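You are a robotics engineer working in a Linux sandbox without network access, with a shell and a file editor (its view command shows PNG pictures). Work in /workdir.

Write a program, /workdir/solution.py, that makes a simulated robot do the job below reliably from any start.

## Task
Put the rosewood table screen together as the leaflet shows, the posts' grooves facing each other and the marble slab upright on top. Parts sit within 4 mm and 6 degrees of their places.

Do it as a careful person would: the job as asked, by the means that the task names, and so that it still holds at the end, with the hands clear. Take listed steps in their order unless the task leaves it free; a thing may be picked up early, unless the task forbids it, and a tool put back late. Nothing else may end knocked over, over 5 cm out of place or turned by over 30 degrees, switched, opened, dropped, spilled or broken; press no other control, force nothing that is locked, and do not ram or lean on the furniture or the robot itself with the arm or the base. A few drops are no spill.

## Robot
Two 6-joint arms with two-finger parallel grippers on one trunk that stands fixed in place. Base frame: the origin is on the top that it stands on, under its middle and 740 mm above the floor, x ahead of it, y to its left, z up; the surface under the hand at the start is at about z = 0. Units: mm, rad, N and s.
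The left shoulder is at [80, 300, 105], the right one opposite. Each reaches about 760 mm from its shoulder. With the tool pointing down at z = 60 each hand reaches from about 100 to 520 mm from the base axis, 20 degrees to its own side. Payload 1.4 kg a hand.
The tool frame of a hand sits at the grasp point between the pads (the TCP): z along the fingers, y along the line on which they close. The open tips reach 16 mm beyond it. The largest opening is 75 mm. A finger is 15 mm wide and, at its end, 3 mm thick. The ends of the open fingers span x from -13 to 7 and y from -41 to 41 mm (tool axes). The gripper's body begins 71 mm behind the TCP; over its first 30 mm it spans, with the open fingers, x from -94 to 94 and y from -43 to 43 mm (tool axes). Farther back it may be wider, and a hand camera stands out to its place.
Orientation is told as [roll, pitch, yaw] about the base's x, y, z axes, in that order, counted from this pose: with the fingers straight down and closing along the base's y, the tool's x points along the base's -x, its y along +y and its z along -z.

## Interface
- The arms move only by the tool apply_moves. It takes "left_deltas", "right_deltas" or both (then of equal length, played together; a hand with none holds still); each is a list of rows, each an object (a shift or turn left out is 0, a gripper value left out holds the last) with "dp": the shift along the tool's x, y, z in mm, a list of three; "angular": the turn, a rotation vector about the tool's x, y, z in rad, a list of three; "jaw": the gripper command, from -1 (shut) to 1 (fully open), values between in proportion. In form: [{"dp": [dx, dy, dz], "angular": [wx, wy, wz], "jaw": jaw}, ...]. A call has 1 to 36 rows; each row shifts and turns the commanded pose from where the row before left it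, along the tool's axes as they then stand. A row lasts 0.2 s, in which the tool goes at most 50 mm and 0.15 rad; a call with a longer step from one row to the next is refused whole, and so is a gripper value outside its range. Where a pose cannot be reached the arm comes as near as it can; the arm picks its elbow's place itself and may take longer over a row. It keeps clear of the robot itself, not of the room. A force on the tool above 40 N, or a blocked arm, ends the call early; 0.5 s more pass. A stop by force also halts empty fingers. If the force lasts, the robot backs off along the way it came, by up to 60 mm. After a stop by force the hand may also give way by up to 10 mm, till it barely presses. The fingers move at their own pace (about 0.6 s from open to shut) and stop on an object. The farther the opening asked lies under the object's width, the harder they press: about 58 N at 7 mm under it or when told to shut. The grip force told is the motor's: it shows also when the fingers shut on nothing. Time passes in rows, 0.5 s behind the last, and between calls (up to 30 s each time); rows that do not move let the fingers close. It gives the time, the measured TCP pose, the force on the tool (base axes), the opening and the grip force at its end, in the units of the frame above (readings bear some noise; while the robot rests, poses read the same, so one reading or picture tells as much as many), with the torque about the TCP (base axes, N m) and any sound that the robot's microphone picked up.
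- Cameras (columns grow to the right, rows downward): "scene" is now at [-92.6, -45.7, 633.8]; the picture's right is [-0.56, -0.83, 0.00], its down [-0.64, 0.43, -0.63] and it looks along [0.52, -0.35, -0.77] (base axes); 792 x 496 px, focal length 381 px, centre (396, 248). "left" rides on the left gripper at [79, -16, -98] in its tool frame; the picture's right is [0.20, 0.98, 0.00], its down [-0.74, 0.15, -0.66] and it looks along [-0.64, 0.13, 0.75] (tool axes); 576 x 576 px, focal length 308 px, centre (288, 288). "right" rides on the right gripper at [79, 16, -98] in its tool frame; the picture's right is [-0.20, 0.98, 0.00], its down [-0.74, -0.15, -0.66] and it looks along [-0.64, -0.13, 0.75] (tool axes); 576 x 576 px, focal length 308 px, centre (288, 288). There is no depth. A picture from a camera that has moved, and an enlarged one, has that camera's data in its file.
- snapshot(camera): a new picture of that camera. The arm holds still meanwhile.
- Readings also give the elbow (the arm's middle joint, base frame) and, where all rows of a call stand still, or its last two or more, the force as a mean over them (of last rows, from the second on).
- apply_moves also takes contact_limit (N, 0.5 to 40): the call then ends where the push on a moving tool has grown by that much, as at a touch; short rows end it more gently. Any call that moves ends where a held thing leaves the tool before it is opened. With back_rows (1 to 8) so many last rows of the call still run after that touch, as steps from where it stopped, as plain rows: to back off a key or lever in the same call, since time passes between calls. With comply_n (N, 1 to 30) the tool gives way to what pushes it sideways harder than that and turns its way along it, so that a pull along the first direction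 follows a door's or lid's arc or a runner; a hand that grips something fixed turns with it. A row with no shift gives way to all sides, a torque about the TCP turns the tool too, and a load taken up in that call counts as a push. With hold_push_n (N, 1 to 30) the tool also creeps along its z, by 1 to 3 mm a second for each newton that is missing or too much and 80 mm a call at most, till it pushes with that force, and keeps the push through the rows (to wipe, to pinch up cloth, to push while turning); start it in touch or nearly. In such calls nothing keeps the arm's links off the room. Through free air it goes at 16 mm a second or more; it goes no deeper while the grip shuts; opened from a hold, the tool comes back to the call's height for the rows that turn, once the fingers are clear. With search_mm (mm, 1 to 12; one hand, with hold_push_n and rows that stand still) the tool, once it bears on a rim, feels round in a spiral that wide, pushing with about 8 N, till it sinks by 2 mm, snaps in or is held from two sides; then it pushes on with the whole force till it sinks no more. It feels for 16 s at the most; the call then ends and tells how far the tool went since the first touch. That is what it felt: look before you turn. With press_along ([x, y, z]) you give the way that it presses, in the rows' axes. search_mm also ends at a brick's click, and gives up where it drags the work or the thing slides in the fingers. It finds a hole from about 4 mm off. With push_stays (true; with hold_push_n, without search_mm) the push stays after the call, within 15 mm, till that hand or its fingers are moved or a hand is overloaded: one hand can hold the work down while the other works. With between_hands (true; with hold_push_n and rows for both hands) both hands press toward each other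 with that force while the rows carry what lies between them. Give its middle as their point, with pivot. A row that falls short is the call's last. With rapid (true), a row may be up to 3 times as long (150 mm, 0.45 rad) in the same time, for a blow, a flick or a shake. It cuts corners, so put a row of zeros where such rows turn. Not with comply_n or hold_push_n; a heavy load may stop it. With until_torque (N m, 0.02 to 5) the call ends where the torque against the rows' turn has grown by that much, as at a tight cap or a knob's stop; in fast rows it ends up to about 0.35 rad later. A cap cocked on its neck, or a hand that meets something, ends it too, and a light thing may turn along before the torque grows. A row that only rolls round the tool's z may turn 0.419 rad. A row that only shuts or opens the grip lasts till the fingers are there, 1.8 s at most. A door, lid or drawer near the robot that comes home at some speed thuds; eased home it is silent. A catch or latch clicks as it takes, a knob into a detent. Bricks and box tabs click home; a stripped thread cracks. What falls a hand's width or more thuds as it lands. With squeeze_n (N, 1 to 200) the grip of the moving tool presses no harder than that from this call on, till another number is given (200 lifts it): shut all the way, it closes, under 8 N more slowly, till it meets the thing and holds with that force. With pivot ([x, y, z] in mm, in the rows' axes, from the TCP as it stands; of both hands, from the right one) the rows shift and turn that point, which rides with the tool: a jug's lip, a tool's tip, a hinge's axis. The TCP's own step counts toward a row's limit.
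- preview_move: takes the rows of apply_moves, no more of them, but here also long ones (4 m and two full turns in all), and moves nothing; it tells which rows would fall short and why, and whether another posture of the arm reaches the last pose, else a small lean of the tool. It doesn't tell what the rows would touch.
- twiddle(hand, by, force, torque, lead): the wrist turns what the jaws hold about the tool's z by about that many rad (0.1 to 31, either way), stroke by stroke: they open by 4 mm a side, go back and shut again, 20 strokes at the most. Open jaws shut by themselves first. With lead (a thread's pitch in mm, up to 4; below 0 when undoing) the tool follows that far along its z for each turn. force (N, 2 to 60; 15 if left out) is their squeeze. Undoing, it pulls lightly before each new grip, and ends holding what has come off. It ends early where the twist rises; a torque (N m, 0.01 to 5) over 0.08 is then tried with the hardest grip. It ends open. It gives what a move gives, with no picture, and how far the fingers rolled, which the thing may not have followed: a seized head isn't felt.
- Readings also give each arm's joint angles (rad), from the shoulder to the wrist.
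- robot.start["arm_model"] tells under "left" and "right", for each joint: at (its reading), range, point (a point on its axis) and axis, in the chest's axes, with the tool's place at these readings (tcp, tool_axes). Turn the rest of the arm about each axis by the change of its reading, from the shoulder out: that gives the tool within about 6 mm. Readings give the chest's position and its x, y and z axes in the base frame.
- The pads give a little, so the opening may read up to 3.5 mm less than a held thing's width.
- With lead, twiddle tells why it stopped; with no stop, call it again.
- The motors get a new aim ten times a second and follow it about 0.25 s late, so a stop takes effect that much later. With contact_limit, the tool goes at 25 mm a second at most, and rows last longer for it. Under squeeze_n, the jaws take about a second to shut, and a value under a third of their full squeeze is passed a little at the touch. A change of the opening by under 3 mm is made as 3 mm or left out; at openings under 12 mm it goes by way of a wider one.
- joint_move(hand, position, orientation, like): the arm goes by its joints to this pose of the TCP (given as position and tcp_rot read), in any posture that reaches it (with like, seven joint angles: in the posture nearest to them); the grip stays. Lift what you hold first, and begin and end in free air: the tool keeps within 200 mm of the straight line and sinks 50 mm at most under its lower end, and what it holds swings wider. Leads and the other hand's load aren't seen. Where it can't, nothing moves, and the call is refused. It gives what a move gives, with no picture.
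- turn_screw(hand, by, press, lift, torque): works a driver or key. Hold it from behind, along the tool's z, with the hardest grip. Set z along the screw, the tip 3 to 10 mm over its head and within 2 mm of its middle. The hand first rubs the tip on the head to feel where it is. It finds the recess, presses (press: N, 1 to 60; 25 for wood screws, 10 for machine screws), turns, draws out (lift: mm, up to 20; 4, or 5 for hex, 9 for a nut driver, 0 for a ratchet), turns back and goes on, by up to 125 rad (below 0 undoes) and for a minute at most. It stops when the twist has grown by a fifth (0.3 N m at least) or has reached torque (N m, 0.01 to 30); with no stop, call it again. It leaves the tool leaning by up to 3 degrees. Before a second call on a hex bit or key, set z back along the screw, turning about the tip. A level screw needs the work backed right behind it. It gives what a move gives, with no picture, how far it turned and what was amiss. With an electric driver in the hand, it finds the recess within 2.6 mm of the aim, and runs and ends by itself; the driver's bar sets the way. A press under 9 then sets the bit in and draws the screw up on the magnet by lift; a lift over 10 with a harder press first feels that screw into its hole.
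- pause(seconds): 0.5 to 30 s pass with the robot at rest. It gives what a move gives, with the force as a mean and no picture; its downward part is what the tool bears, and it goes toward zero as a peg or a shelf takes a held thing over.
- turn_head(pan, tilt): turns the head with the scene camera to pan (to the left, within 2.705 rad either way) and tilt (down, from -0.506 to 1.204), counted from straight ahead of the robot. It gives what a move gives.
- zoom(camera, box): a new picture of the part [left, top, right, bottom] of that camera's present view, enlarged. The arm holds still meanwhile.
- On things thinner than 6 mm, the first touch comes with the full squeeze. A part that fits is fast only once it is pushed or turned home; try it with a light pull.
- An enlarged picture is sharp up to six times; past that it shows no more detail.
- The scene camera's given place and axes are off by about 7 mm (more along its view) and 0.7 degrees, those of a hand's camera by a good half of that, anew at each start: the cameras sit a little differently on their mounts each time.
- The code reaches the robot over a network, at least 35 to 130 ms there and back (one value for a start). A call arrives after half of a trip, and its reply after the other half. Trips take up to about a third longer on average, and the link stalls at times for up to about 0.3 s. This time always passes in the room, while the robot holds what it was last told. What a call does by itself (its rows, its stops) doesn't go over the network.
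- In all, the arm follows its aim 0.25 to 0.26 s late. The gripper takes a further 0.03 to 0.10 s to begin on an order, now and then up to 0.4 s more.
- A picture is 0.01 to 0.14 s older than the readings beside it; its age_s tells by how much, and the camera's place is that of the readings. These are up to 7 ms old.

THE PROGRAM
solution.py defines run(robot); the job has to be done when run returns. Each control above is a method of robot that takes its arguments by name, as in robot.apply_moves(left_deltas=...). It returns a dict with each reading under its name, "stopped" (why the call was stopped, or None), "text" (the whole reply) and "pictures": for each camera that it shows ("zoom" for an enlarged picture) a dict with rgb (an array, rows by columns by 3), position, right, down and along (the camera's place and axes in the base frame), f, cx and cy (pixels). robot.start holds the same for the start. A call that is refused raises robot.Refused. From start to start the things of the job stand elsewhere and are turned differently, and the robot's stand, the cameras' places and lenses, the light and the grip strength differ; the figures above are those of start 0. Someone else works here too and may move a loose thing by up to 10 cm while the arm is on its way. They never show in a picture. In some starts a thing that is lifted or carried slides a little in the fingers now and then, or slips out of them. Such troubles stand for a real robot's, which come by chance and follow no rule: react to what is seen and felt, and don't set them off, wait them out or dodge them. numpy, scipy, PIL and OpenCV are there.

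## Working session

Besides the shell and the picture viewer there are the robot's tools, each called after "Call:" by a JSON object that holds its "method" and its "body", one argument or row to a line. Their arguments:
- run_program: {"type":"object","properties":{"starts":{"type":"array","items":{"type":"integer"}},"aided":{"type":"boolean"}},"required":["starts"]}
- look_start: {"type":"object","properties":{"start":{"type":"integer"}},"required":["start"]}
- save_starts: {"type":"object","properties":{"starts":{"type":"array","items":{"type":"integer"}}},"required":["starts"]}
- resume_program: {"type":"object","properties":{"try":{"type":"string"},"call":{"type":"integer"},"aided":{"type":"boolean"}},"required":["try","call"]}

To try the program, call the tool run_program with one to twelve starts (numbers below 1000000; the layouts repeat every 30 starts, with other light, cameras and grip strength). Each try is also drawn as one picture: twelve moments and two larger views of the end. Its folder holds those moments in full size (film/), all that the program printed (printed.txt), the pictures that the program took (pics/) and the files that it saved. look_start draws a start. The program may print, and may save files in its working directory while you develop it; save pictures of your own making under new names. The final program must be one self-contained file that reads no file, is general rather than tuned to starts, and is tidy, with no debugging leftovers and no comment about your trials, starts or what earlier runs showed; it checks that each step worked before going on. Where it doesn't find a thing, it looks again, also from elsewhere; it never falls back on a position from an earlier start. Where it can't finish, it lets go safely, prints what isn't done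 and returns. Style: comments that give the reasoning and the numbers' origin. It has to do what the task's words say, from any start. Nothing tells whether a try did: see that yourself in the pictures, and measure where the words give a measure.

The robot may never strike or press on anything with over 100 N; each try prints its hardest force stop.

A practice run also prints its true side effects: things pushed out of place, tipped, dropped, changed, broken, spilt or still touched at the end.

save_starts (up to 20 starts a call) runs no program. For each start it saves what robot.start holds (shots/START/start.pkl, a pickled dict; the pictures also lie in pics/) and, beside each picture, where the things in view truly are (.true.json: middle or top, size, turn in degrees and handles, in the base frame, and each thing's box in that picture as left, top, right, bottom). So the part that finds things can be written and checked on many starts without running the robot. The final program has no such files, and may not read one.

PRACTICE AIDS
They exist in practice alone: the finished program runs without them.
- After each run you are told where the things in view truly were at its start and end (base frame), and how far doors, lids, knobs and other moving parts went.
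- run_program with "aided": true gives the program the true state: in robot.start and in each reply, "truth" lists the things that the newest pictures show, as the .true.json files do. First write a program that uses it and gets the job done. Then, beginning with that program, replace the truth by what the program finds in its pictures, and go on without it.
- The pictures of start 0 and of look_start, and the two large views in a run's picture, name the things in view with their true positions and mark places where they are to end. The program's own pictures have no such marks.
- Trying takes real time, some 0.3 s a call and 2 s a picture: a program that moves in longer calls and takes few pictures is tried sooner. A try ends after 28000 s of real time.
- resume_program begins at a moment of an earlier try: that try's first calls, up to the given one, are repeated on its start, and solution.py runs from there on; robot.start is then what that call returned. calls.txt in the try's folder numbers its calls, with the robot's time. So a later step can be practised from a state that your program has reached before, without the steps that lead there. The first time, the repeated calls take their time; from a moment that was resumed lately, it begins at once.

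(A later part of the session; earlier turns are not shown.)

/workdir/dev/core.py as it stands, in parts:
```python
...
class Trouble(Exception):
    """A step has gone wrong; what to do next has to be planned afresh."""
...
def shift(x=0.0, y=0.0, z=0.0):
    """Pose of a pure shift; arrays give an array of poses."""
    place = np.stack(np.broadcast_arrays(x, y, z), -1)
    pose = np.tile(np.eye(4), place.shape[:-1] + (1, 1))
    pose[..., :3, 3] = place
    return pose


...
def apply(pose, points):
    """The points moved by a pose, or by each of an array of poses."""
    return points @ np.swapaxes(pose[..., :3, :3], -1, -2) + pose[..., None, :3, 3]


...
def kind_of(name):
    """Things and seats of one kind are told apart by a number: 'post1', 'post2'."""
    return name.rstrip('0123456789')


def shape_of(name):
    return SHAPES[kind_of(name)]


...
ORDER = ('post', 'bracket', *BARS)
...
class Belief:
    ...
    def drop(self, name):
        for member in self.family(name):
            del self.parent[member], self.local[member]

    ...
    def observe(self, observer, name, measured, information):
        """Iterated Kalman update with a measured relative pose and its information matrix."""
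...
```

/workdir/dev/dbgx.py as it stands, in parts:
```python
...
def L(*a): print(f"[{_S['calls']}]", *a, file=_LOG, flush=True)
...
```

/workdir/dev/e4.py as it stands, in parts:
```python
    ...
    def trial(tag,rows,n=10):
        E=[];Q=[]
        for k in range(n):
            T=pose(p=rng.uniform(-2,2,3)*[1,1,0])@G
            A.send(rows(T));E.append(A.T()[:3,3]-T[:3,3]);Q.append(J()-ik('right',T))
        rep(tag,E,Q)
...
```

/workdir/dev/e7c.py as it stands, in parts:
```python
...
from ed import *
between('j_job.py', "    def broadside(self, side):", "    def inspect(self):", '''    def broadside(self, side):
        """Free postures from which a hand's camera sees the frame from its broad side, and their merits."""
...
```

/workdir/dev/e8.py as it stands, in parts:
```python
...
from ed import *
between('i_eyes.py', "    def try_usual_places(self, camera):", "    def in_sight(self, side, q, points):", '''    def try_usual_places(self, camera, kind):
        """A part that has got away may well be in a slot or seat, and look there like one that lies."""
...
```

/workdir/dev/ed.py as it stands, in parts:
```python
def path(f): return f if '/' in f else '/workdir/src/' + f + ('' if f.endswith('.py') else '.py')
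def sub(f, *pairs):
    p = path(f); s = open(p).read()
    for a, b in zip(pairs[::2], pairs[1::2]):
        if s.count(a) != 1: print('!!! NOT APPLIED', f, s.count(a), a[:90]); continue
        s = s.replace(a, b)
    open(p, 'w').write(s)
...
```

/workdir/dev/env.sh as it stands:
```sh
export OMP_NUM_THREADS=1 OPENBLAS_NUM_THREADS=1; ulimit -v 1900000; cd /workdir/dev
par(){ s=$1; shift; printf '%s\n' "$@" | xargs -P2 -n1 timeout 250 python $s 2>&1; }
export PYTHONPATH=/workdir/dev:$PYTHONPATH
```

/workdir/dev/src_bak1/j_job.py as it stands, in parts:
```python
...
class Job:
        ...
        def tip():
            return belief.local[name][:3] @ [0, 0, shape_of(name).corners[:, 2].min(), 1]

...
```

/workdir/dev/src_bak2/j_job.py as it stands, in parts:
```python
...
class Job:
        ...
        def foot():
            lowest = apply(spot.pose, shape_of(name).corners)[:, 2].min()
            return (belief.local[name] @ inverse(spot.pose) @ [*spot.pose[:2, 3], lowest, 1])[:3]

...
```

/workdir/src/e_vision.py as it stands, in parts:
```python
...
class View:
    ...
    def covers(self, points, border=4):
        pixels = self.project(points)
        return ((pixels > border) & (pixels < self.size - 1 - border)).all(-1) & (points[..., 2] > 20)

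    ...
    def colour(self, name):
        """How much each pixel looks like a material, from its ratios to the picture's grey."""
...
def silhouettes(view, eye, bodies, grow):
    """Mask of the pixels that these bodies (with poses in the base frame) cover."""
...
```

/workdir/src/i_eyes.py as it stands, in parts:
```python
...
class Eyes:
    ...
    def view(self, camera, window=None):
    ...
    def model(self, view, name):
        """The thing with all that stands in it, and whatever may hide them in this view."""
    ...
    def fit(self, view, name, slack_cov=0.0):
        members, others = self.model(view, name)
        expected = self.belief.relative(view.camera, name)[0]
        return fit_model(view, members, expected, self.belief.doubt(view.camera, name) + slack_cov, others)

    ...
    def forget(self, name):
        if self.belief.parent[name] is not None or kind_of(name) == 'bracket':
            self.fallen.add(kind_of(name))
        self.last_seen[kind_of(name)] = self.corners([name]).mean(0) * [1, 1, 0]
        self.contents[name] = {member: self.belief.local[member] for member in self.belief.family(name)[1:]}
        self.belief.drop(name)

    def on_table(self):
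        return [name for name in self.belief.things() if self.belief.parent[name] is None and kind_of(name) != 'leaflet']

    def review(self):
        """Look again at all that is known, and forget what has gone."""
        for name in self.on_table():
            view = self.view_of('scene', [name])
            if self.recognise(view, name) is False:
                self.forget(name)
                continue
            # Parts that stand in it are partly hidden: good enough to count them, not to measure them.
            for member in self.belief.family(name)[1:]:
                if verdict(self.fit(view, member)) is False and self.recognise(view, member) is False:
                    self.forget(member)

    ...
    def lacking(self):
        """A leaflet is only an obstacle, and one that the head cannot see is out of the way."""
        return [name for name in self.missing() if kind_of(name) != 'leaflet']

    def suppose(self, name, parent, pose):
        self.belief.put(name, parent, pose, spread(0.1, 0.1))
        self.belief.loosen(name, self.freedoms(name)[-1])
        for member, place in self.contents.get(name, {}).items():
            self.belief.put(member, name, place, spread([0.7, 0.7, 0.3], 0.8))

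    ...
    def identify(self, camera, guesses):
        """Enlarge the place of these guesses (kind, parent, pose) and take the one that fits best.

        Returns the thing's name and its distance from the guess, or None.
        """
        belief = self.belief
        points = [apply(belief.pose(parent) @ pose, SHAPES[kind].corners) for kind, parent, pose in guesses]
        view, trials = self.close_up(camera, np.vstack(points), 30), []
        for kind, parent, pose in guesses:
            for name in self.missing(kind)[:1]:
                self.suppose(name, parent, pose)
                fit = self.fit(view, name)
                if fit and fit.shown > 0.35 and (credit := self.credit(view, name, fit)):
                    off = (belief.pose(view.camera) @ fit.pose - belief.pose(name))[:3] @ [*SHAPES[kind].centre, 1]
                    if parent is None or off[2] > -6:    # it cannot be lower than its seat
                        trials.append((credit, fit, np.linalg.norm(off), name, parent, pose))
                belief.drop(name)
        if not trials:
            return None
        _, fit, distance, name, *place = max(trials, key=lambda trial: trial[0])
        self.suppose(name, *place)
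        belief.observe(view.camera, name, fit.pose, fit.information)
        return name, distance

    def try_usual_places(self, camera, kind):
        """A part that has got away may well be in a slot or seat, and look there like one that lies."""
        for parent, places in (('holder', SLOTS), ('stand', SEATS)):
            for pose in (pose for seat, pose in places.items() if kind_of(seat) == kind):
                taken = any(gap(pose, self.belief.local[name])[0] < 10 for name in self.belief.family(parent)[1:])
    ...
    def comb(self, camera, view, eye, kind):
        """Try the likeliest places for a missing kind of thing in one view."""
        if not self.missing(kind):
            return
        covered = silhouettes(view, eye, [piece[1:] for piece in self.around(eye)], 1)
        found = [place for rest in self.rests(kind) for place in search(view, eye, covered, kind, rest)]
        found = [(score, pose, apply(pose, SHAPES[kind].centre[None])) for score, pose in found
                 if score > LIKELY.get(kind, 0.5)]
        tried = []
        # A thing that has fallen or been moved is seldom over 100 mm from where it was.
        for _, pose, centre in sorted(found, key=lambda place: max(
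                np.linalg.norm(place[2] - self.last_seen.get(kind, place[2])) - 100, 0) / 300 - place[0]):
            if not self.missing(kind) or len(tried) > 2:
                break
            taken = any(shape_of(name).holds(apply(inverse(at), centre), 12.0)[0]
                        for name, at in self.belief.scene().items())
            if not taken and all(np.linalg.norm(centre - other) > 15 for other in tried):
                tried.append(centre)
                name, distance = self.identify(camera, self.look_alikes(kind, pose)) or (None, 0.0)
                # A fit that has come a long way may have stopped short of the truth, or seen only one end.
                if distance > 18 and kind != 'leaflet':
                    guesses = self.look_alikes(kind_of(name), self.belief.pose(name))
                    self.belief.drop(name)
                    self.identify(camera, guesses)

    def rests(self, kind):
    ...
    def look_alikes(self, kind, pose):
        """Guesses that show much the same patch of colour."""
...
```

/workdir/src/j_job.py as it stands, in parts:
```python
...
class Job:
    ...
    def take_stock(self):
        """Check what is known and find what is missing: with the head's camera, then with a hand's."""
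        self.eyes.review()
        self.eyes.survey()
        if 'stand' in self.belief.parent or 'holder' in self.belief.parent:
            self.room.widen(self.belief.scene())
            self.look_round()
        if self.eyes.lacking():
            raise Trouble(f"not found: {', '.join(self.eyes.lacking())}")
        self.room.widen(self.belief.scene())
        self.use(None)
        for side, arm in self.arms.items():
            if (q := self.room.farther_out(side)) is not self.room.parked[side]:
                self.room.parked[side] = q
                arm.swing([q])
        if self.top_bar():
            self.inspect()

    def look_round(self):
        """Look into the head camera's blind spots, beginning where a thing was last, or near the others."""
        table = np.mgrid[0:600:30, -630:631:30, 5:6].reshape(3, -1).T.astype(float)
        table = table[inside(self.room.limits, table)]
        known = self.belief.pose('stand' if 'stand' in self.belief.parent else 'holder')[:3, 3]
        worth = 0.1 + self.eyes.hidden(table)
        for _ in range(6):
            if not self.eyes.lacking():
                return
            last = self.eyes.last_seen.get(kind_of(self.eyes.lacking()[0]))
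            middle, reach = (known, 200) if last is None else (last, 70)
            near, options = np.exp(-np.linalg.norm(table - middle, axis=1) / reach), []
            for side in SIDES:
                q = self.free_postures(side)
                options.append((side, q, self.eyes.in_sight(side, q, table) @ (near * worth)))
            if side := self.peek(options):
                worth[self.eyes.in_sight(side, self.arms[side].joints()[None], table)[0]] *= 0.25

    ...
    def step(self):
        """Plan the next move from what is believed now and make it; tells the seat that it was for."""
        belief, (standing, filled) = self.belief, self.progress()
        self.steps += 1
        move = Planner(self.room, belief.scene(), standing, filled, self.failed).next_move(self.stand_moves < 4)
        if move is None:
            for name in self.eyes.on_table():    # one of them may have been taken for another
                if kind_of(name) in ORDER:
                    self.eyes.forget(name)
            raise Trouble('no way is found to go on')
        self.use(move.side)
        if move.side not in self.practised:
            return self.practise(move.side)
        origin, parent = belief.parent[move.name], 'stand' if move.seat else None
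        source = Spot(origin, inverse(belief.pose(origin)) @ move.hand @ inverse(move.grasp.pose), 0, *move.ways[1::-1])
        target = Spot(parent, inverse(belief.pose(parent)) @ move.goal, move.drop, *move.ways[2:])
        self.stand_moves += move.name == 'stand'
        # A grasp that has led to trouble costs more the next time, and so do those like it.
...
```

View /workdir/runs/045_start121/film.png

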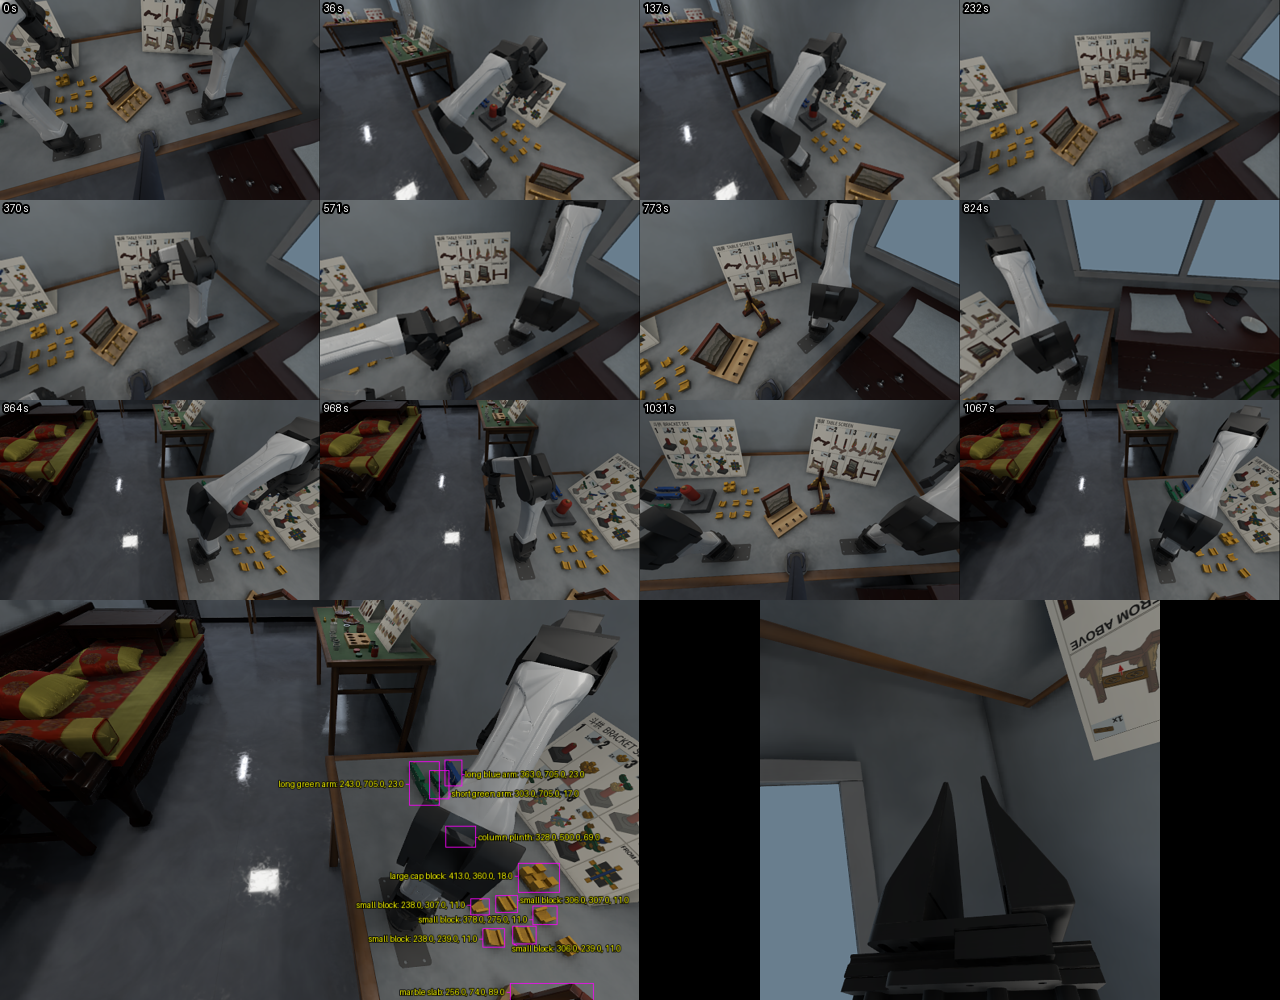

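```bash
cd /workdir/dev; . ./env.sh; sed -n 205,340p ../src/e_vision.py; ./lg 45_start124 0 57 "line to|learn|settled" | cut -c1-170 | grep -v " holder True\| stand True" | head -70
```

```text
    starts = [expected] + (likely_poses(view, edges, expected, cov) if doubt > 0.8 else [])

    def merit(result):
        off = untwist(inverse(expected) @ result[0])
        return result[2] - 0.003 * off @ np.linalg.solve(cov, off)

    pose = max((refine(view, edges, start, expected, cov, (min(doubt, 1.6), 1.0, 0.6))
                for start in starts), key=merit)[0]
    edges, shown = visible_edges(view, members, pose, others)
    if len(edges.points) < 20:
        return None
    return Fit(*refine(view, edges, pose, expected, cov, (0.6, 0.45, 0.4)), shown, edges)


def agreement(view, pose, edges, reach=0.6):
    """How clearly the picture has an edge within about so many mm of each sample, from 0 to 1."""
    pixels, normals, scale = view.normals(pose, edges)
    reach = max(reach * np.median(scale), 0.9)
    targets, clarity = view.nearest_edges(pixels, normals, reach)
    return clarity / (1 + (((targets - pixels) * normals).sum(1) / reach) ** 2) ** 2


def slide_of(view, shape, pose):
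    """How far a tall thing has slid down along its long edges, which leaves only its ends to tell."""
    def evidence(slide):
        slid = pose @ shift(z=-slide)
        edges, _ = visible_edges(view, [(shape, np.eye(4))], slid, [])
        ends = Edges(*(field[np.abs(edges.ways[:, 1]) > 0.9] for field in edges))
        return (agreement(view, slid, ends, 1.2) - 0.3).sum() if len(ends.points) else 0.0

    found = {slide: evidence(slide) for slide in np.arange(0, 24.0)}
    slide = max(found, key=found.get)
    return slide if slide > 1 and found[slide] > max(found[0] + 1.5, 0.8) else 0.0


def outdoes(view, fit, other):
    """Whether a fit explains the picture clearly better than another of the same model.

    Short of a great gain, only the edges that the two put in different places have a say: along
    the line of sight a pose can stray by several millimetres and gain 0.1 on all the rest.
    """
    pixels, normals, scale = view.normals(fit.pose, fit.edges)
    apart = np.abs(((view.normals(other.pose, fit.edges)[0] - pixels) * normals).sum(1)) > 0.8 * scale
    gains = agreement(view, fit.pose, fit.edges) - agreement(view, other.pose, fit.edges) - 0.1
    gain = (fit.edges.weights * gains)[apart].sum()
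    return fit.support > other.support + (0.0 if gain > 2.5 else 0.16)


def probes(kind, rest):
    """Points that have the thing's colour, and pairs of points of which at least one has not."""
    random = np.random.default_rng(0)
    if kind == 'leaflet':
        # The blank margin of its face, and the air beside it.
        face = turn(X, -np.arctan2(*LEAFLET_TOP))
        height = np.hypot(*LEAFLET_TOP)
        rim = [(x, 0, z, 0, 0, sign) for x in np.linspace(-190, 190, 9) for z, sign in ((0, -1), (height, 1))]
        rim += [(210 * sign, 0, z, sign, 0, 0) for z in np.linspace(20, height - 20, 9) for sign in (-1, 1)]
        rim = random.permutation(np.array(rim))
        outside = apply(face, rim[:, :3] + 10 * rim[:, 3:])
        return apply(face, rim[:, :3] - 8 * rim[:, 3:]), outside, outside
    shape = SHAPES[kind]
    corners = apply(rest, shape.corners)
    cloud = random.uniform(corners.min(0) - [12, 12, 0], corners.max(0) + [12, 12, 0], (6000, 3))
    own = apply(inverse(rest), cloud)
    inside = cloud[shape.holds(own, -2.5)][:36]
    skin = apply(rest, shape.skin)
    away = np.linalg.norm(cloud[:1500, None, :2] - skin[::3, :2], axis=2).min(1)
    ring = cloud[:1500][(away > 7) & (away < 11)] * [1, 1, 0]
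    # As many at the ends as along the sides, or the table's wooden rim would pass for a post.
    bearings = np.arctan2(*(ring[:, :2] / np.abs(ring[:, :2]).max(0)).T)
    ring = ring[np.cos(bearings - np.arange(36)[:, None] * 137.5 * DEG).argmax(1)]
    # Seen at a slant the thing covers the table behind it, but not the air above that spot.
    return inside, ring, ring + [0, 0, corners[:, 2].max()]


def silhouettes(view, eye, bodies, grow):
    """Mask of the pixels that these bodies (with poses in the base frame) cover."""
    mask = np.zeros(view.rgb.shape[:2], np.uint8)
    for body, pose in bodies:
        for solid in body.solids:
            seen = apply(inverse(eye) @ pose, solid)
            if (seen[:, 2] > 20).sum() >= 3:
                outline = cv2.convexHull(view.project(seen[seen[:, 2] > 20]).astype(np.int32))
                cv2.fillConvexPoly(mask, outline, 1)
                cv2.polylines(mask, [outline], True, 1, 2 * grow + 1)
    return mask > 0


def colour_match(view, shape, pose, others):
    """How well a thing's colour fills its outline and ends there: 1 at best, 0 by chance.

    The poses of the thing and of the other bodies are in the camera's frame.
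    """
    looks, free = view.colour(shape.colour), ~silhouettes(view, np.eye(4), others, 2)
    own, wider = (silhouettes(view, np.eye(4), [(shape, pose)], int(grow * view.focal / pose[2, 3])) for grow in (0, 6))
    inside, beside = looks[own & free], looks[wider & ~own & free]
    return (inside.sum() + 1) / (inside.size + 1) - beside.sum() / (beside.size + 1)


def lookup(view, eye, image, points, default):
    """The image's values at points of the base frame; the default outside the picture."""
    seen = apply(inverse(eye), points)
    x, y = np.moveaxis(np.clip(view.project(seen) + 0.5, 0, view.size - 1).astype(int), -1, 0)
    return np.where(view.covers(seen, 0), image[y, x], default)


def search(view, eye, covered, kind, rest):
    """Places on the table where the colours fit the thing lying as `rest`: (score, pose), best first.

    Pixels that are `covered` by something known count neither for nor against it.
    """
    unknown = 0.3
    looks = np.where(covered, unknown, view.colour(SHAPES[kind].colour))
    inside, low, high = probes(kind, rest)
    # Cell and angle are such that a probe moves by less than its distance from the outline.
    cell = {'leaflet': 10, 'holder': 6}.get(kind, 4)
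    yaws = np.arange(0, 2 * np.pi, 1.4 * cell / SHAPES[kind].radius)
    spots = np.mgrid[-50:680:cell, -690:690:cell, 0:1].reshape(3, -1).T.astype(float)
    anchor = inside[np.linalg.norm(inside[:, :2], axis=1).argmin()] * [1, 1, 0]
    spots = spots[lookup(view, eye, looks, spots + [0, 0, inside[:, 2].min() + 4], 0) > 0.45]
    spots, turns = spots.repeat(len(yaws), 0), np.tile(np.arange(len(yaws)), len(spots))
    turned = [apply(turn(Z, yaws), points - anchor) for points in (inside, low, high)]
    for count, keep in ((4, 30000), (12, 3000), (36, 300)):
        on, near, above = (lookup(view, eye, looks, spots[:, None] + points[turns, :count], unknown)
                           for points in turned)
        score = on.mean(1) - np.minimum(near, above).mean(1)
        best = np.argsort(-score)[:keep]
        spots, turns, score = spots[best], turns[best], score[best]
    found = []
    for spot, k, value in zip(spots, turns, score):
        pose = shift(*spot) @ turn(Z, yaws[k]) @ shift(*-anchor) @ rest
        centre = pose[:3] @ [*SHAPES[kind].centre, 1]
        if all(np.linalg.norm(centre - other) > 0.35 * SHAPES[kind].radius for _, _, other in found):
            found.append((value, pose, centre))
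    return [(value, pose) for value, pose, _ in found]

[8] ## take stock
[13] credit holder support 0.36 match 0.91 size 543 -> 0
[13] credit holder support 0.62 match 0.98 size 945 -> 530
[13] fit 0 c13 s holder id 0.36/0.62 sh0.72 f 1281 [-10.5 -5.9 -8. -0.6 0.3 1.7]
[14] credit leaflet1 support 0.88 match 0.98 size 142 -> 257
[14] fit 1 c14 s leaflet1 id 0.88 sh0.67 f 756 [9.3 12.5 0.5 0. -0. 4.5]
[17] credit leaflet2 support 0.74 match 0.98 size 190 -> 258
[17] fit 2 c17 s leaflet2 id 0.74 sh0.72 f 967 [-14.5 5.6 1.6 0. 0. -1.2]
[20] credit stand support 0.74 match 0.95 size 562 -> 451
[20] credit stand support 0.74 match 0.95 size 562 -> 451
[20] fit 3 c20 s stand id 0.74/0.74 sh1.00 f 1588 [5. 5.9 0.5 -0.1 -0. 0.1]
[23] credit rail support 0.20 match 0.35 size 134 -> 0
[23] credit post1 support 0.21 match 0.41 size 196 -> 0
[23] credit post1 support 0.18 match 0.43 size 190 -> 0
[23] fit 4 c23 s post1 id 0.20/0.21/0.18 sh0.67 f 1837 [-0. 5.3 -0.3 -3.4 -0. 0. ]
[24] credit rail support 0.16 match -0.28 size 94 -> 0
[24] credit post1 support 0.11 match -0.20 size 152 -> 0
[24] credit post1 support 0.13 match -0.09 size 126 -> 0
[24] fit 5 c24 s rail id 0.16/0.11/0.13 sh0.54 f 1848 [-6.8 -14.7 0.1 0. 0. -1.7]
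[25] credit rail support 0.06 match -0.24 size 74 -> 0
[25] credit post1 support 0.09 match 0.09 size 262 -> 0
[25] credit post1 support 0.26 match 0.27 size 247 -> 0
[25] fit 6 c25 s post1 id 0.06/0.09/0.26 sh1.00 f 1605 [-0. 2.5 4.6 10.5 -0. 0. ]
[28] fit 7 c28 s rail id 0.84/0.29/0.29 sh0.19 f 1837 [-0.1 -3.6 0. -0. -0. -3.7]
[29] fit 8 c29 s rail id 0.83/0.16/0.11 sh0.18 f 1837 [-0. -0. -0. -0. -0. -8.]
[30] credit rail support 0.52 match 0.71 size 90 -> 164
[30] fit 9 c30 s post1 id 0.52/0.65/0.62 sh0.33 f 1848 [0.1 -3.1 2.7 -4.8 0. 0. ]
[33] fit 10 c33 r rail True 0.78/0.80 sh0.76 f 308 [2.8 28.9 4.5 1.5 0.9 -1.5]
[34] credit post1 support 0.53 match 0.84 size 285 -> 243
[34] credit post1 support 0.70 match 0.93 size 288 -> 309
[34] fit 11 c34 r post1 id 0.53/0.70 sh0.93 f 713 [-1.2 -1.8 4.4 -1.4 -0.4 0. ]
[35] credit post2 support 0.24 match 0.73 size 270 -> 0
[35] credit post2 support 0.26 match 0.73 size 274 -> 0
[35] fit 12 c35 r post2 id 0.24/0.26 sh0.88 f 1242 [-0.5 9.4 4.4 2.3 0. -0.1]
[41] fit 16 c41 r rail True 0.51/0.53 sh0.66 f 308 [0.9 0.2 -0.4 -0. -0.1 -0.1]
[42] credit post2 support 0.26 match 0.79 size 322 -> 0
[42] credit post2 support 0.20 match 0.78 size 322 -> 0
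[42] fit 17 c42 r post2 id 0.26/0.20 sh1.00 f 766 [0.4 -1.6 7.7 -2.7 -0.1 -0. ]
[43] credit post2 support 0.19 match 0.79 size 322 -> 0
[43] credit post2 support 0.26 match 0.78 size 322 -> 0
[43] fit 18 c43 r post2 id 0.19/0.26 sh1.00 f 752 [0.2 2. -20.5 0.9 -0. -0. ]
[46] fit 19 c46 r post1 True 0.69/0.69 sh0.93 f 308 [0.4 -0.1 2. -0.6 0.6 -0.1]
[54] fit 24 c54 l post1 True 0.80/0.80 sh0.60 f 308 [0.7 -0.4 4.2 -0.2 0.1 -0.1]
[55] credit post2 support 0.20 match 0.53 size 315 -> 0
[55] credit post2 support 0.20 match 0.49 size 322 -> 0
[55] fit 25 c55 l post2 id 0.20/0.20 sh1.00 f 960 [0. -7.7 1.9 -2.6 -0. 0. ]
[56] credit post2 support 0.21 match 0.42 size 304 -> 0
[56] credit post2 support 0.21 match 0.42 size 306 -> 0
[56] fit 26 c56 l post2 id 0.21/0.21 sh0.94 f 1096 [0. 2.5 -1.1 0.9 0. -0. ]
[57] credit post2 support 0.20 match 0.51 size 316 -> 0
[57] credit post2 support 0.20 match 0.51 size 322 -> 0
[57] fit 27 c57 l post2 id 0.20/0.20 sh1.00 f 920 [0.1 -7.7 -1.9 -2.6 -0. 0. ]
[57] ## c57 Trouble: not found: post2.
 File "solution.py", line 2922, in run
 try: _run(R)
 ~~~~^^^
 File "solution.py", line 2738, in run
 job.work()
 ~~~~~~~~^^
 File "solution.py", line 2699, in work
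 self.take_stock()
 ~~~~~~~~~~~~~~~^^
 File "solution.py", line 2784, in <lambda>
 o = getattr(cls, name); setattr(cls, name, lambda s, *a, **k: f(o, s, *a, **k))
 ~^^^^^^^^^^^^^^^
 File "solution.py", line 2861, in _
 if s.troubles > OPT.get('maxtroubles', 4): raise SystemError('max troubles')
 ^^^^^^^^^^^^^^^^^^^^^^^^^^^^^^^^^
SystemError: max troubles
```

View /workdir/runs/045_start124/film.png

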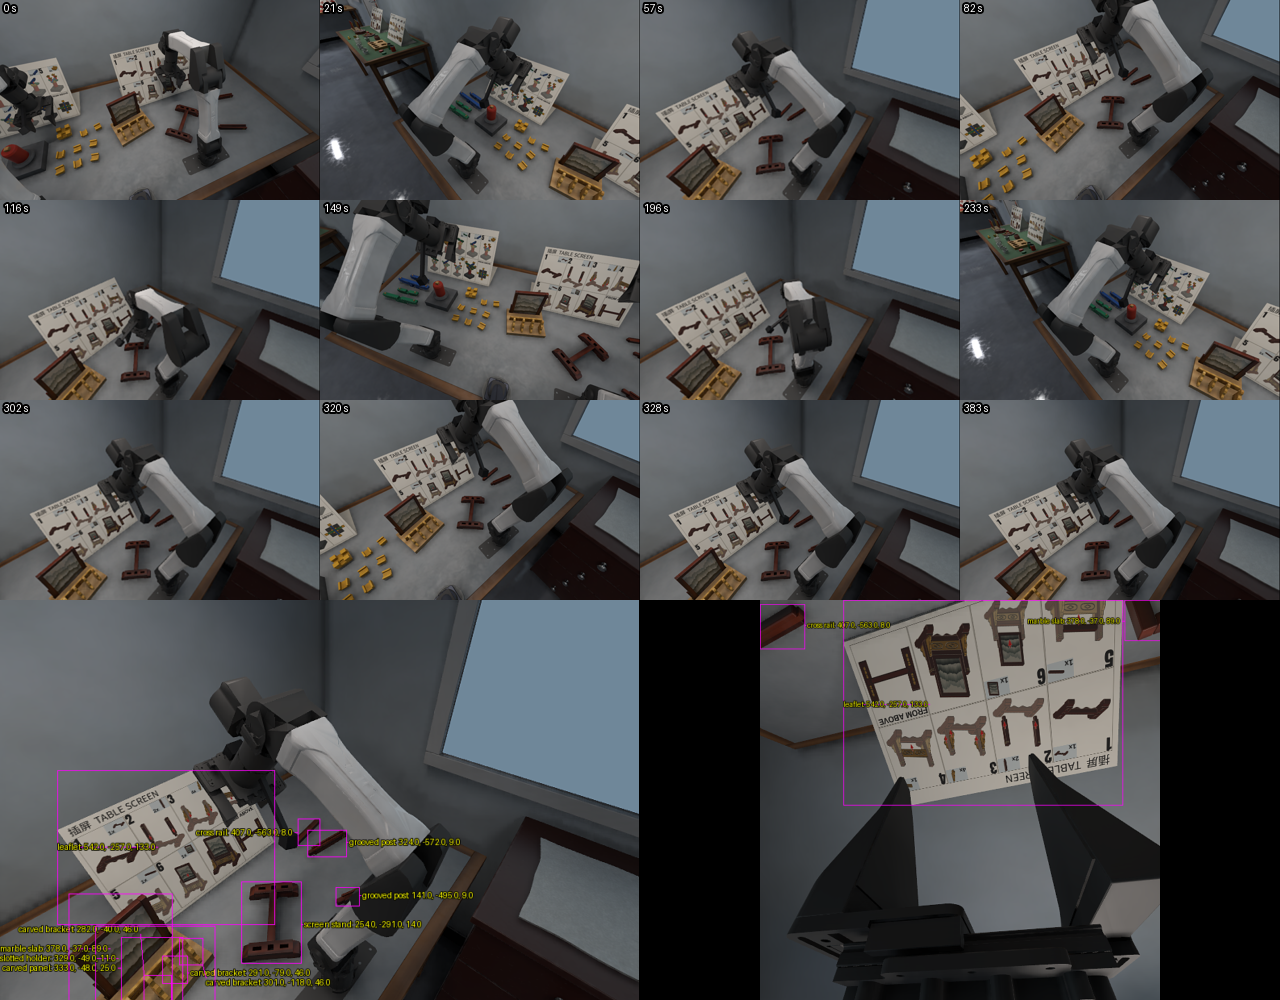

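```bash
cd /workdir/dev; . ./env.sh; sed -n 1,75p ../src/e_vision.py; cat x3.py | head -30; cat lay.py | head -40
```

```text
# ---------------------------------------------------------------------------------------------
# Seeing: fitting edge models to pictures, and searching pictures by colour
# ---------------------------------------------------------------------------------------------

Edges = namedtuple('Edges', 'points ways weights siblings air')
Fit = namedtuple('Fit', 'pose information support shown edges')
MODEL_ERROR = 0.2      # mm by which one edge of a model may be off, all along it
HALO = 0.2             # mm by which blur and rounded corners widen or narrow a whole outline
PIXEL_ERROR = 0.4      # scatter of a single sample of an edge


def camera_pose(picture):
    axes = np.array([picture['right'], picture['down'], picture['along']], float).T
    return make_pose(Rotation.from_matrix(axes).as_matrix(), picture['position'])


class View:
    """One picture, taken by the camera that is this node of the belief.

    A whole picture is mostly grey table and wall; an enlarged one is told what grey looks like.
    """

    def __init__(self, camera, picture, grey=None):
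        self.camera, self.rgb = camera, picture['rgb'].astype(np.float32)
        self.grey = np.maximum(np.median(self.rgb[::4, ::4], (0, 1)), 1) if grey is None else grey
        self.focal = picture['f']
        self.middle = np.array([picture['cx'], picture['cy']]) - 0.5    # pixel centres are whole
        self.size = np.array(self.rgb.shape[1::-1])
        red, green, blue = np.moveaxis(self.rgb, 2, 0)
        # Rosewood in glare is as bright as the table, so colour differences count as edges too.
        channels = np.dstack([(red + green + blue) / 3, 1.2 * (red - green), 0.8 * (green - blue)])
        self.channels = cv2.GaussianBlur(channels, (0, 0), 0.8)

    def project(self, points):
        """Pixels of points given in the camera's frame."""
        return self.middle + self.focal * points[..., :2] / np.maximum(points[..., 2:], 1.0)

    def covers(self, points, border=4):
        pixels = self.project(points)
        return ((pixels > border) & (pixels < self.size - 1 - border)).all(-1) & (points[..., 2] > 20)

    def normals(self, pose, edges):
        """Pixels of the edge samples, the edges' unit normals there, and pixels per mm."""
        points = apply(pose, edges.points)
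        pixels = self.project(points)
        along = unit(self.project(apply(pose, edges.points + 0.2 * edges.ways)) - pixels)
        return pixels, along[:, ::-1] * [-1, 1], self.focal / np.maximum(points[:, 2], 1.0)

    def motion(self, pose, points):
        """Sideways motion of the points, in mm as the camera sees it, for each twist of the pose."""
        seen = apply(pose, points)
        across = (np.eye(3)[:2] - (seen[:, :2] / seen[:, 2:])[..., None] * np.eye(3)[2]) @ pose[:3, :3]
        return np.concatenate([across, np.cross(points[:, None], across)], 2)

    def nearest_edges(self, pixels, normals, reach):
        """The clearest edge within about `reach` pixels along each normal: pixel, clarity 0..1."""
        offsets = np.arange(-np.ceil(2.5 * reach + 1), np.ceil(2.5 * reach + 1) + 0.1, 0.5)
        profile = 0
        for beside in (-2.0, 0.0, 2.0):
            line = (pixels + beside * normals[:, ::-1] * [-1, 1])[:, None]
            line = (line + offsets[:, None] * normals[:, None]).astype(np.float32)
            profile = profile + cv2.remap(self.channels, line, None, cv2.INTER_LINEAR,
                                          borderMode=cv2.BORDER_REPLICATE) / 3
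        slope = np.linalg.norm(profile[:, 4:] - profile[:, :-4], axis=2) / 2
        before, at, after, offsets = slope[:, :-2], slope[:, 1:-1], slope[:, 2:], offsets[3:-3]
        peaks = np.where((at > after) & (at >= before), at, 0)
        best = np.arange(len(at)), (np.sqrt(peaks) * np.exp(-0.5 * (offsets / reach) ** 2)).argmax(1)
        bend = np.minimum(before[best] - 2 * at[best] + after[best], -1e-6)
        offset = offsets[best[1]] + np.clip(0.25 * (before[best] - after[best]) / bend, -0.25, 0.25)
        # A slope of 2.5 grey levels a pixel stands well out of the cameras' grain.
        return pixels + offset[:, None] * normals, peaks[best] ** 2 / (peaks[best] ** 2 + 2.5 ** 2)

    def colour(self, name):
        """How much each pixel looks like a material, from its ratios to the picture's grey."""
        logs = np.log((cv2.GaussianBlur(self.rgb, (0, 0), 0.8) / self.grey + 0.08) / 1.08)

def _tr(arm, tag):
    got = {}
    for cam in ('scene', arm.side):
        r = arm.robot.r.snapshot(camera=cam); t = r['truth']
        items = t['things'] if isinstance(t, dict) else t
        for it in items:
            if any(k in it['name'] for k in ('post', 'rail', 'stand', 'slab', 'panel')):
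                m = np.array(it['centre']); got[it['name'][-5:] + str(int(m[0] / 60))] = f"{m.astype(int).tolist()}t{it.get('tilt')}y{it['yaw']:.0f}"
    L('   TRUTH', tag, *[f'{k}{v}' for k, v in sorted(got.items())])
@_wrap(Arm, 'line')
def _(o, s, goals, *a, **k):
    r = o(s, goals, *a, **k)
    if np.linalg.norm(s.pose()[:2, 3] - s.belief.pose('stand')[:2, 3]) < 60: _tr(s, 'line')
    return r
@_wrap(Arm, 'set_opening')
def _(o, s, w):
    r = o(s, w); _tr(s, 'jaw'); return r
import json,glob,numpy as np
def layout(s):
    out=[]
    for c in ('scene','right','left'):
        for t in json.load(open(f'/workdir/shots/{s}/pics/000_{c}.true.json'))['things']:
            if not any(o['name']==t['name'] and o['centre']==t['centre'] for o in out): out.append(t)
    return out
if __name__=='__main__':
    for s in range(30):
        L=layout(s);f=lambda n:' '.join('(%d,%d,%d)'%(t['centre'][0],t['centre'][1],t['yaw']) for t in L if t['name']==n)
        print(s,'S',f('screen stand'),'P',f('grooved post'),'R',f('cross rail'),'H',f('carved panel'),'L',f('leaflet'),'C',f('column plinth'))
    print(sorted({t['name'] for s in range(30) for t in layout(s)}))
def poses(s):
    from core import shift,turn,X,Y,Z,DEG,SLOTS
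    out={};n=0
    for t in layout(s):
        x,y,z=t['centre'];a=t['yaw']*DEG;k=t['name']
        if k=='screen stand': out['stand']=shift(x,y)@turn(Z,a)
        if k=='grooved post': n+=1;out[f'post{n}']=shift(x,y,9)@turn(Z,a)@turn(Y,-90*DEG)@shift(z=-53.5)
        if k=='cross rail': out['rail']=shift(x,y)@turn(Z,a)
        if k=='carved panel':
            out['holder']=H=shift(x,y)@turn(Z,a+90*DEG)
            for nm,T in SLOTS.items(): out[nm]=H@T
        if k=='leaflet' and y<200: out['leaflet1']=shift(x,y)@turn(Z,a)@shift(0,-96.5)
    return out
```

```bash
cd /workdir/dev; . ./env.sh; diff -rq ../src src_bak12; pgrep -af "t5.py|t9.py"; cat ed.py; sed -n 75,92p ../src/e_vision.py
```

```text
def path(f): return f if '/' in f else '/workdir/src/' + f + ('' if f.endswith('.py') else '.py')
def sub(f, *pairs):
    p = path(f); s = open(p).read()
    for a, b in zip(pairs[::2], pairs[1::2]):
        if s.count(a) != 1: print('!!! NOT APPLIED', f, s.count(a), a[:90]); continue
        s = s.replace(a, b)
    open(p, 'w').write(s)
def between(f, start, end, new):
    p = path(f); s = open(p).read(); a = s.index(start); b = s.index(end, a) if end else len(s)
    open(p, 'w').write(s[:a] + new + s[b:])
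        logs = np.log((cv2.GaussianBlur(self.rgb, (0, 0), 0.8) / self.grey + 0.08) / 1.08)
        red, yellow = logs[..., 0] - logs[..., 1], logs[..., :2].mean(2) - logs[..., 2]

        def ramp(value, low, high):
            return np.clip((value - low) / (high - low), 0, 1)

        # The grey table stays within 0.05 of 0; rosewood has red >= 0.1 even in glare and less
        # yellow than red; the pale woods have about twice as much yellow as red.
        if name == 'rosewood':
            return ramp(red, 0.03, 0.11) * ramp(1.3 * red - yellow, -0.08, 0.0)
        if name == 'boxwood':
            return ramp(yellow, 0.12, 0.25) * ramp(yellow - 1.4 * red, 0.0, 0.08)
        return ramp(logs.mean(2) + 2 * np.clip(yellow, 0, 0.15), 0.0, 1.1) * ramp(-yellow, -0.3, -0.2)    # paper


def edge_maps(channels, factor, border):
    """Soft maps of a picture's edges in eight directions, shrunk by a factor and given a border."""
    small = cv2.resize(channels, None, fx=factor, fy=factor, interpolation=cv2.INTER_AREA)
```

```bash
cd /workdir/dev; . ./env.sh; cat > e10.py <<'EOF'
import sys; sys.path.insert(0,'/workdir/dev')
from ed import *
sub('e_vision.py', '''def lookup(view, eye, image, points, default):''', '''def ends_show(view, shape, pose, others):
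    """Whether both ends of a long thing are in sight, and its colour stops at them.

    Only the ends tell a post from the rail or from the table's wooden rim, and its top from its foot.
    """
    looks, free = view.colour(shape.colour), ~silhouettes(view, np.eye(4), others, 2)
    way = 15 * np.eye(3)[np.ptp(shape.corners, axis=0).argmax()]
    own, *slid = (silhouettes(view, np.eye(4), [(shape, pose @ shift(*k * way))], 1) for k in (0, 1, -1))
    ends = [(free[own & ~back], looks[on & ~own & free]) for on, back in (slid, slid[::-1])]
    return view.covers(apply(pose, shape.corners)).all() and all(
        tip.sum() > 0.5 * tip.size and beyond.sum() <= 0.5 * beyond.size for tip, beyond in ends)


def lookup(view, eye, image, points, default):''',
 "np.mgrid[-50:680:cell,", "np.mgrid[0:680:cell,")
sub('i_eyes.py', """        Returns the thing's name and its distance from the guess, or None.
""", """        Returns the thing's name, or None, and whether it is sure.
""", """        if not trials:
            return None
        _, fit, distance, name, *place = max(trials, key=lambda trial: trial[0])
        self.suppose(name, *place)
        belief.observe(view.camera, name, fit.pose, fit.information)
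        return name, distance
""", """        if not trials:
            return None, False
        _, fit, distance, name, *place = max(trials, key=lambda trial: trial[0])
        self.suppose(name, *place)
        belief.observe(view.camera, name, fit.pose, fit.information)
        # A fit that has come a long way may have stopped short of the truth; for a leaflet that will do.
        sure = distance < 18 or kind_of(name) == 'leaflet'
        if kind_of(name) in ('post', 'rail'):
            sure &= ends_show(view, shape_of(name), fit.pose, [other[:2] for other in self.model(view, name)[1]])
        return name, sure
""", """                name, distance = self.identify(camera, self.look_alikes(kind, pose)) or (None, 0.0)
                # A fit that has come a long way may have stopped short of the truth, or seen only one end.
                if distance > 18 and kind != 'leaflet':
                    guesses = self.look_alikes(kind_of(name), self.belief.pose(name))
                    self.belief.drop(name)
                    self.identify(camera, guesses)
""", """                self.make_sure(camera, kind, pose)

    def make_sure(self, camera, kind, pose):
        \"\"\"Identify what lies at a likely place; if that leaves doubt, once more from where the fit ended.\"\"\"
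        for _ in range(2):
            name, sure = self.identify(camera, self.look_alikes(kind, pose))
            if sure or name is None:
                return
            kind, pose = kind_of(name), self.belief.pose(name)
            self.belief.drop(name)
""", """    def review(self):""", """    def forget_loose_parts(self):
        \"\"\"When the work is stuck, one of them may have been taken for another.\"\"\"
        for name in self.on_table():
            if kind_of(name) in ORDER:
                self.forget(name)

    def review(self):""")
sub('j_job.py', """            for name in self.eyes.on_table():    # one of them may have been taken for another
                if kind_of(name) in ORDER:
                    self.eyes.forget(name)
""", """            self.eyes.forget_loose_parts()
""", """        if self.eyes.lacking():
            raise Trouble(f"not found: {', '.join(self.eyes.lacking())}")
""", """        if lacking := self.eyes.lacking():
            if self.troubles % 2:
                self.eyes.forget_loose_parts()
            raise Trouble(f"not found: {', '.join(lacking)}")
""", """        for _ in range(6):
            if not self.eyes.lacking():
                return
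            last = self.eyes.last_seen.get(kind_of(self.eyes.lacking()[0]))
            middle, reach = (known, 200) if last is None else (last, 70)
""", """        for looks in range(7):
            if not self.eyes.lacking():
                return
            last = self.eyes.last_seen.get(kind_of(self.eyes.lacking()[0]))
            middle, reach = (known, 200) if last is None or looks > 2 else (last, 70)
""")
EOF
python e10.py
cat > x5.py <<'EOF'

_ends_show = ends_show
def ends_show(view, shape, pose, others):
    looks, free = view.colour(shape.colour), ~silhouettes(view, np.eye(4), others, 2)
    way = 15 * np.eye(3)[np.ptp(shape.corners, axis=0).argmax()]
    own, *slid = (silhouettes(view, np.eye(4), [(shape, pose @ shift(*k * way))], 1) for k in (0, 1, -1))
    ends = [(free[own & ~back], looks[on & ~own & free]) for on, back in (slid, slid[::-1])]
    r = _ends_show(view, shape, pose, others)
    L('## ends', view.camera[0], r, view.covers(apply(pose, shape.corners)).all(), *[f'tip {t.mean() if t.size else -1:.2f} beyond {b.mean() if b.size else -1:.2f}' for t, b in ends])
    return r
EOF
cat dbg.py x5.py > dbgx.py; python build.py dbgx.py maxtroubles=3 maxsteps=0
```

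```text
(no output)
```

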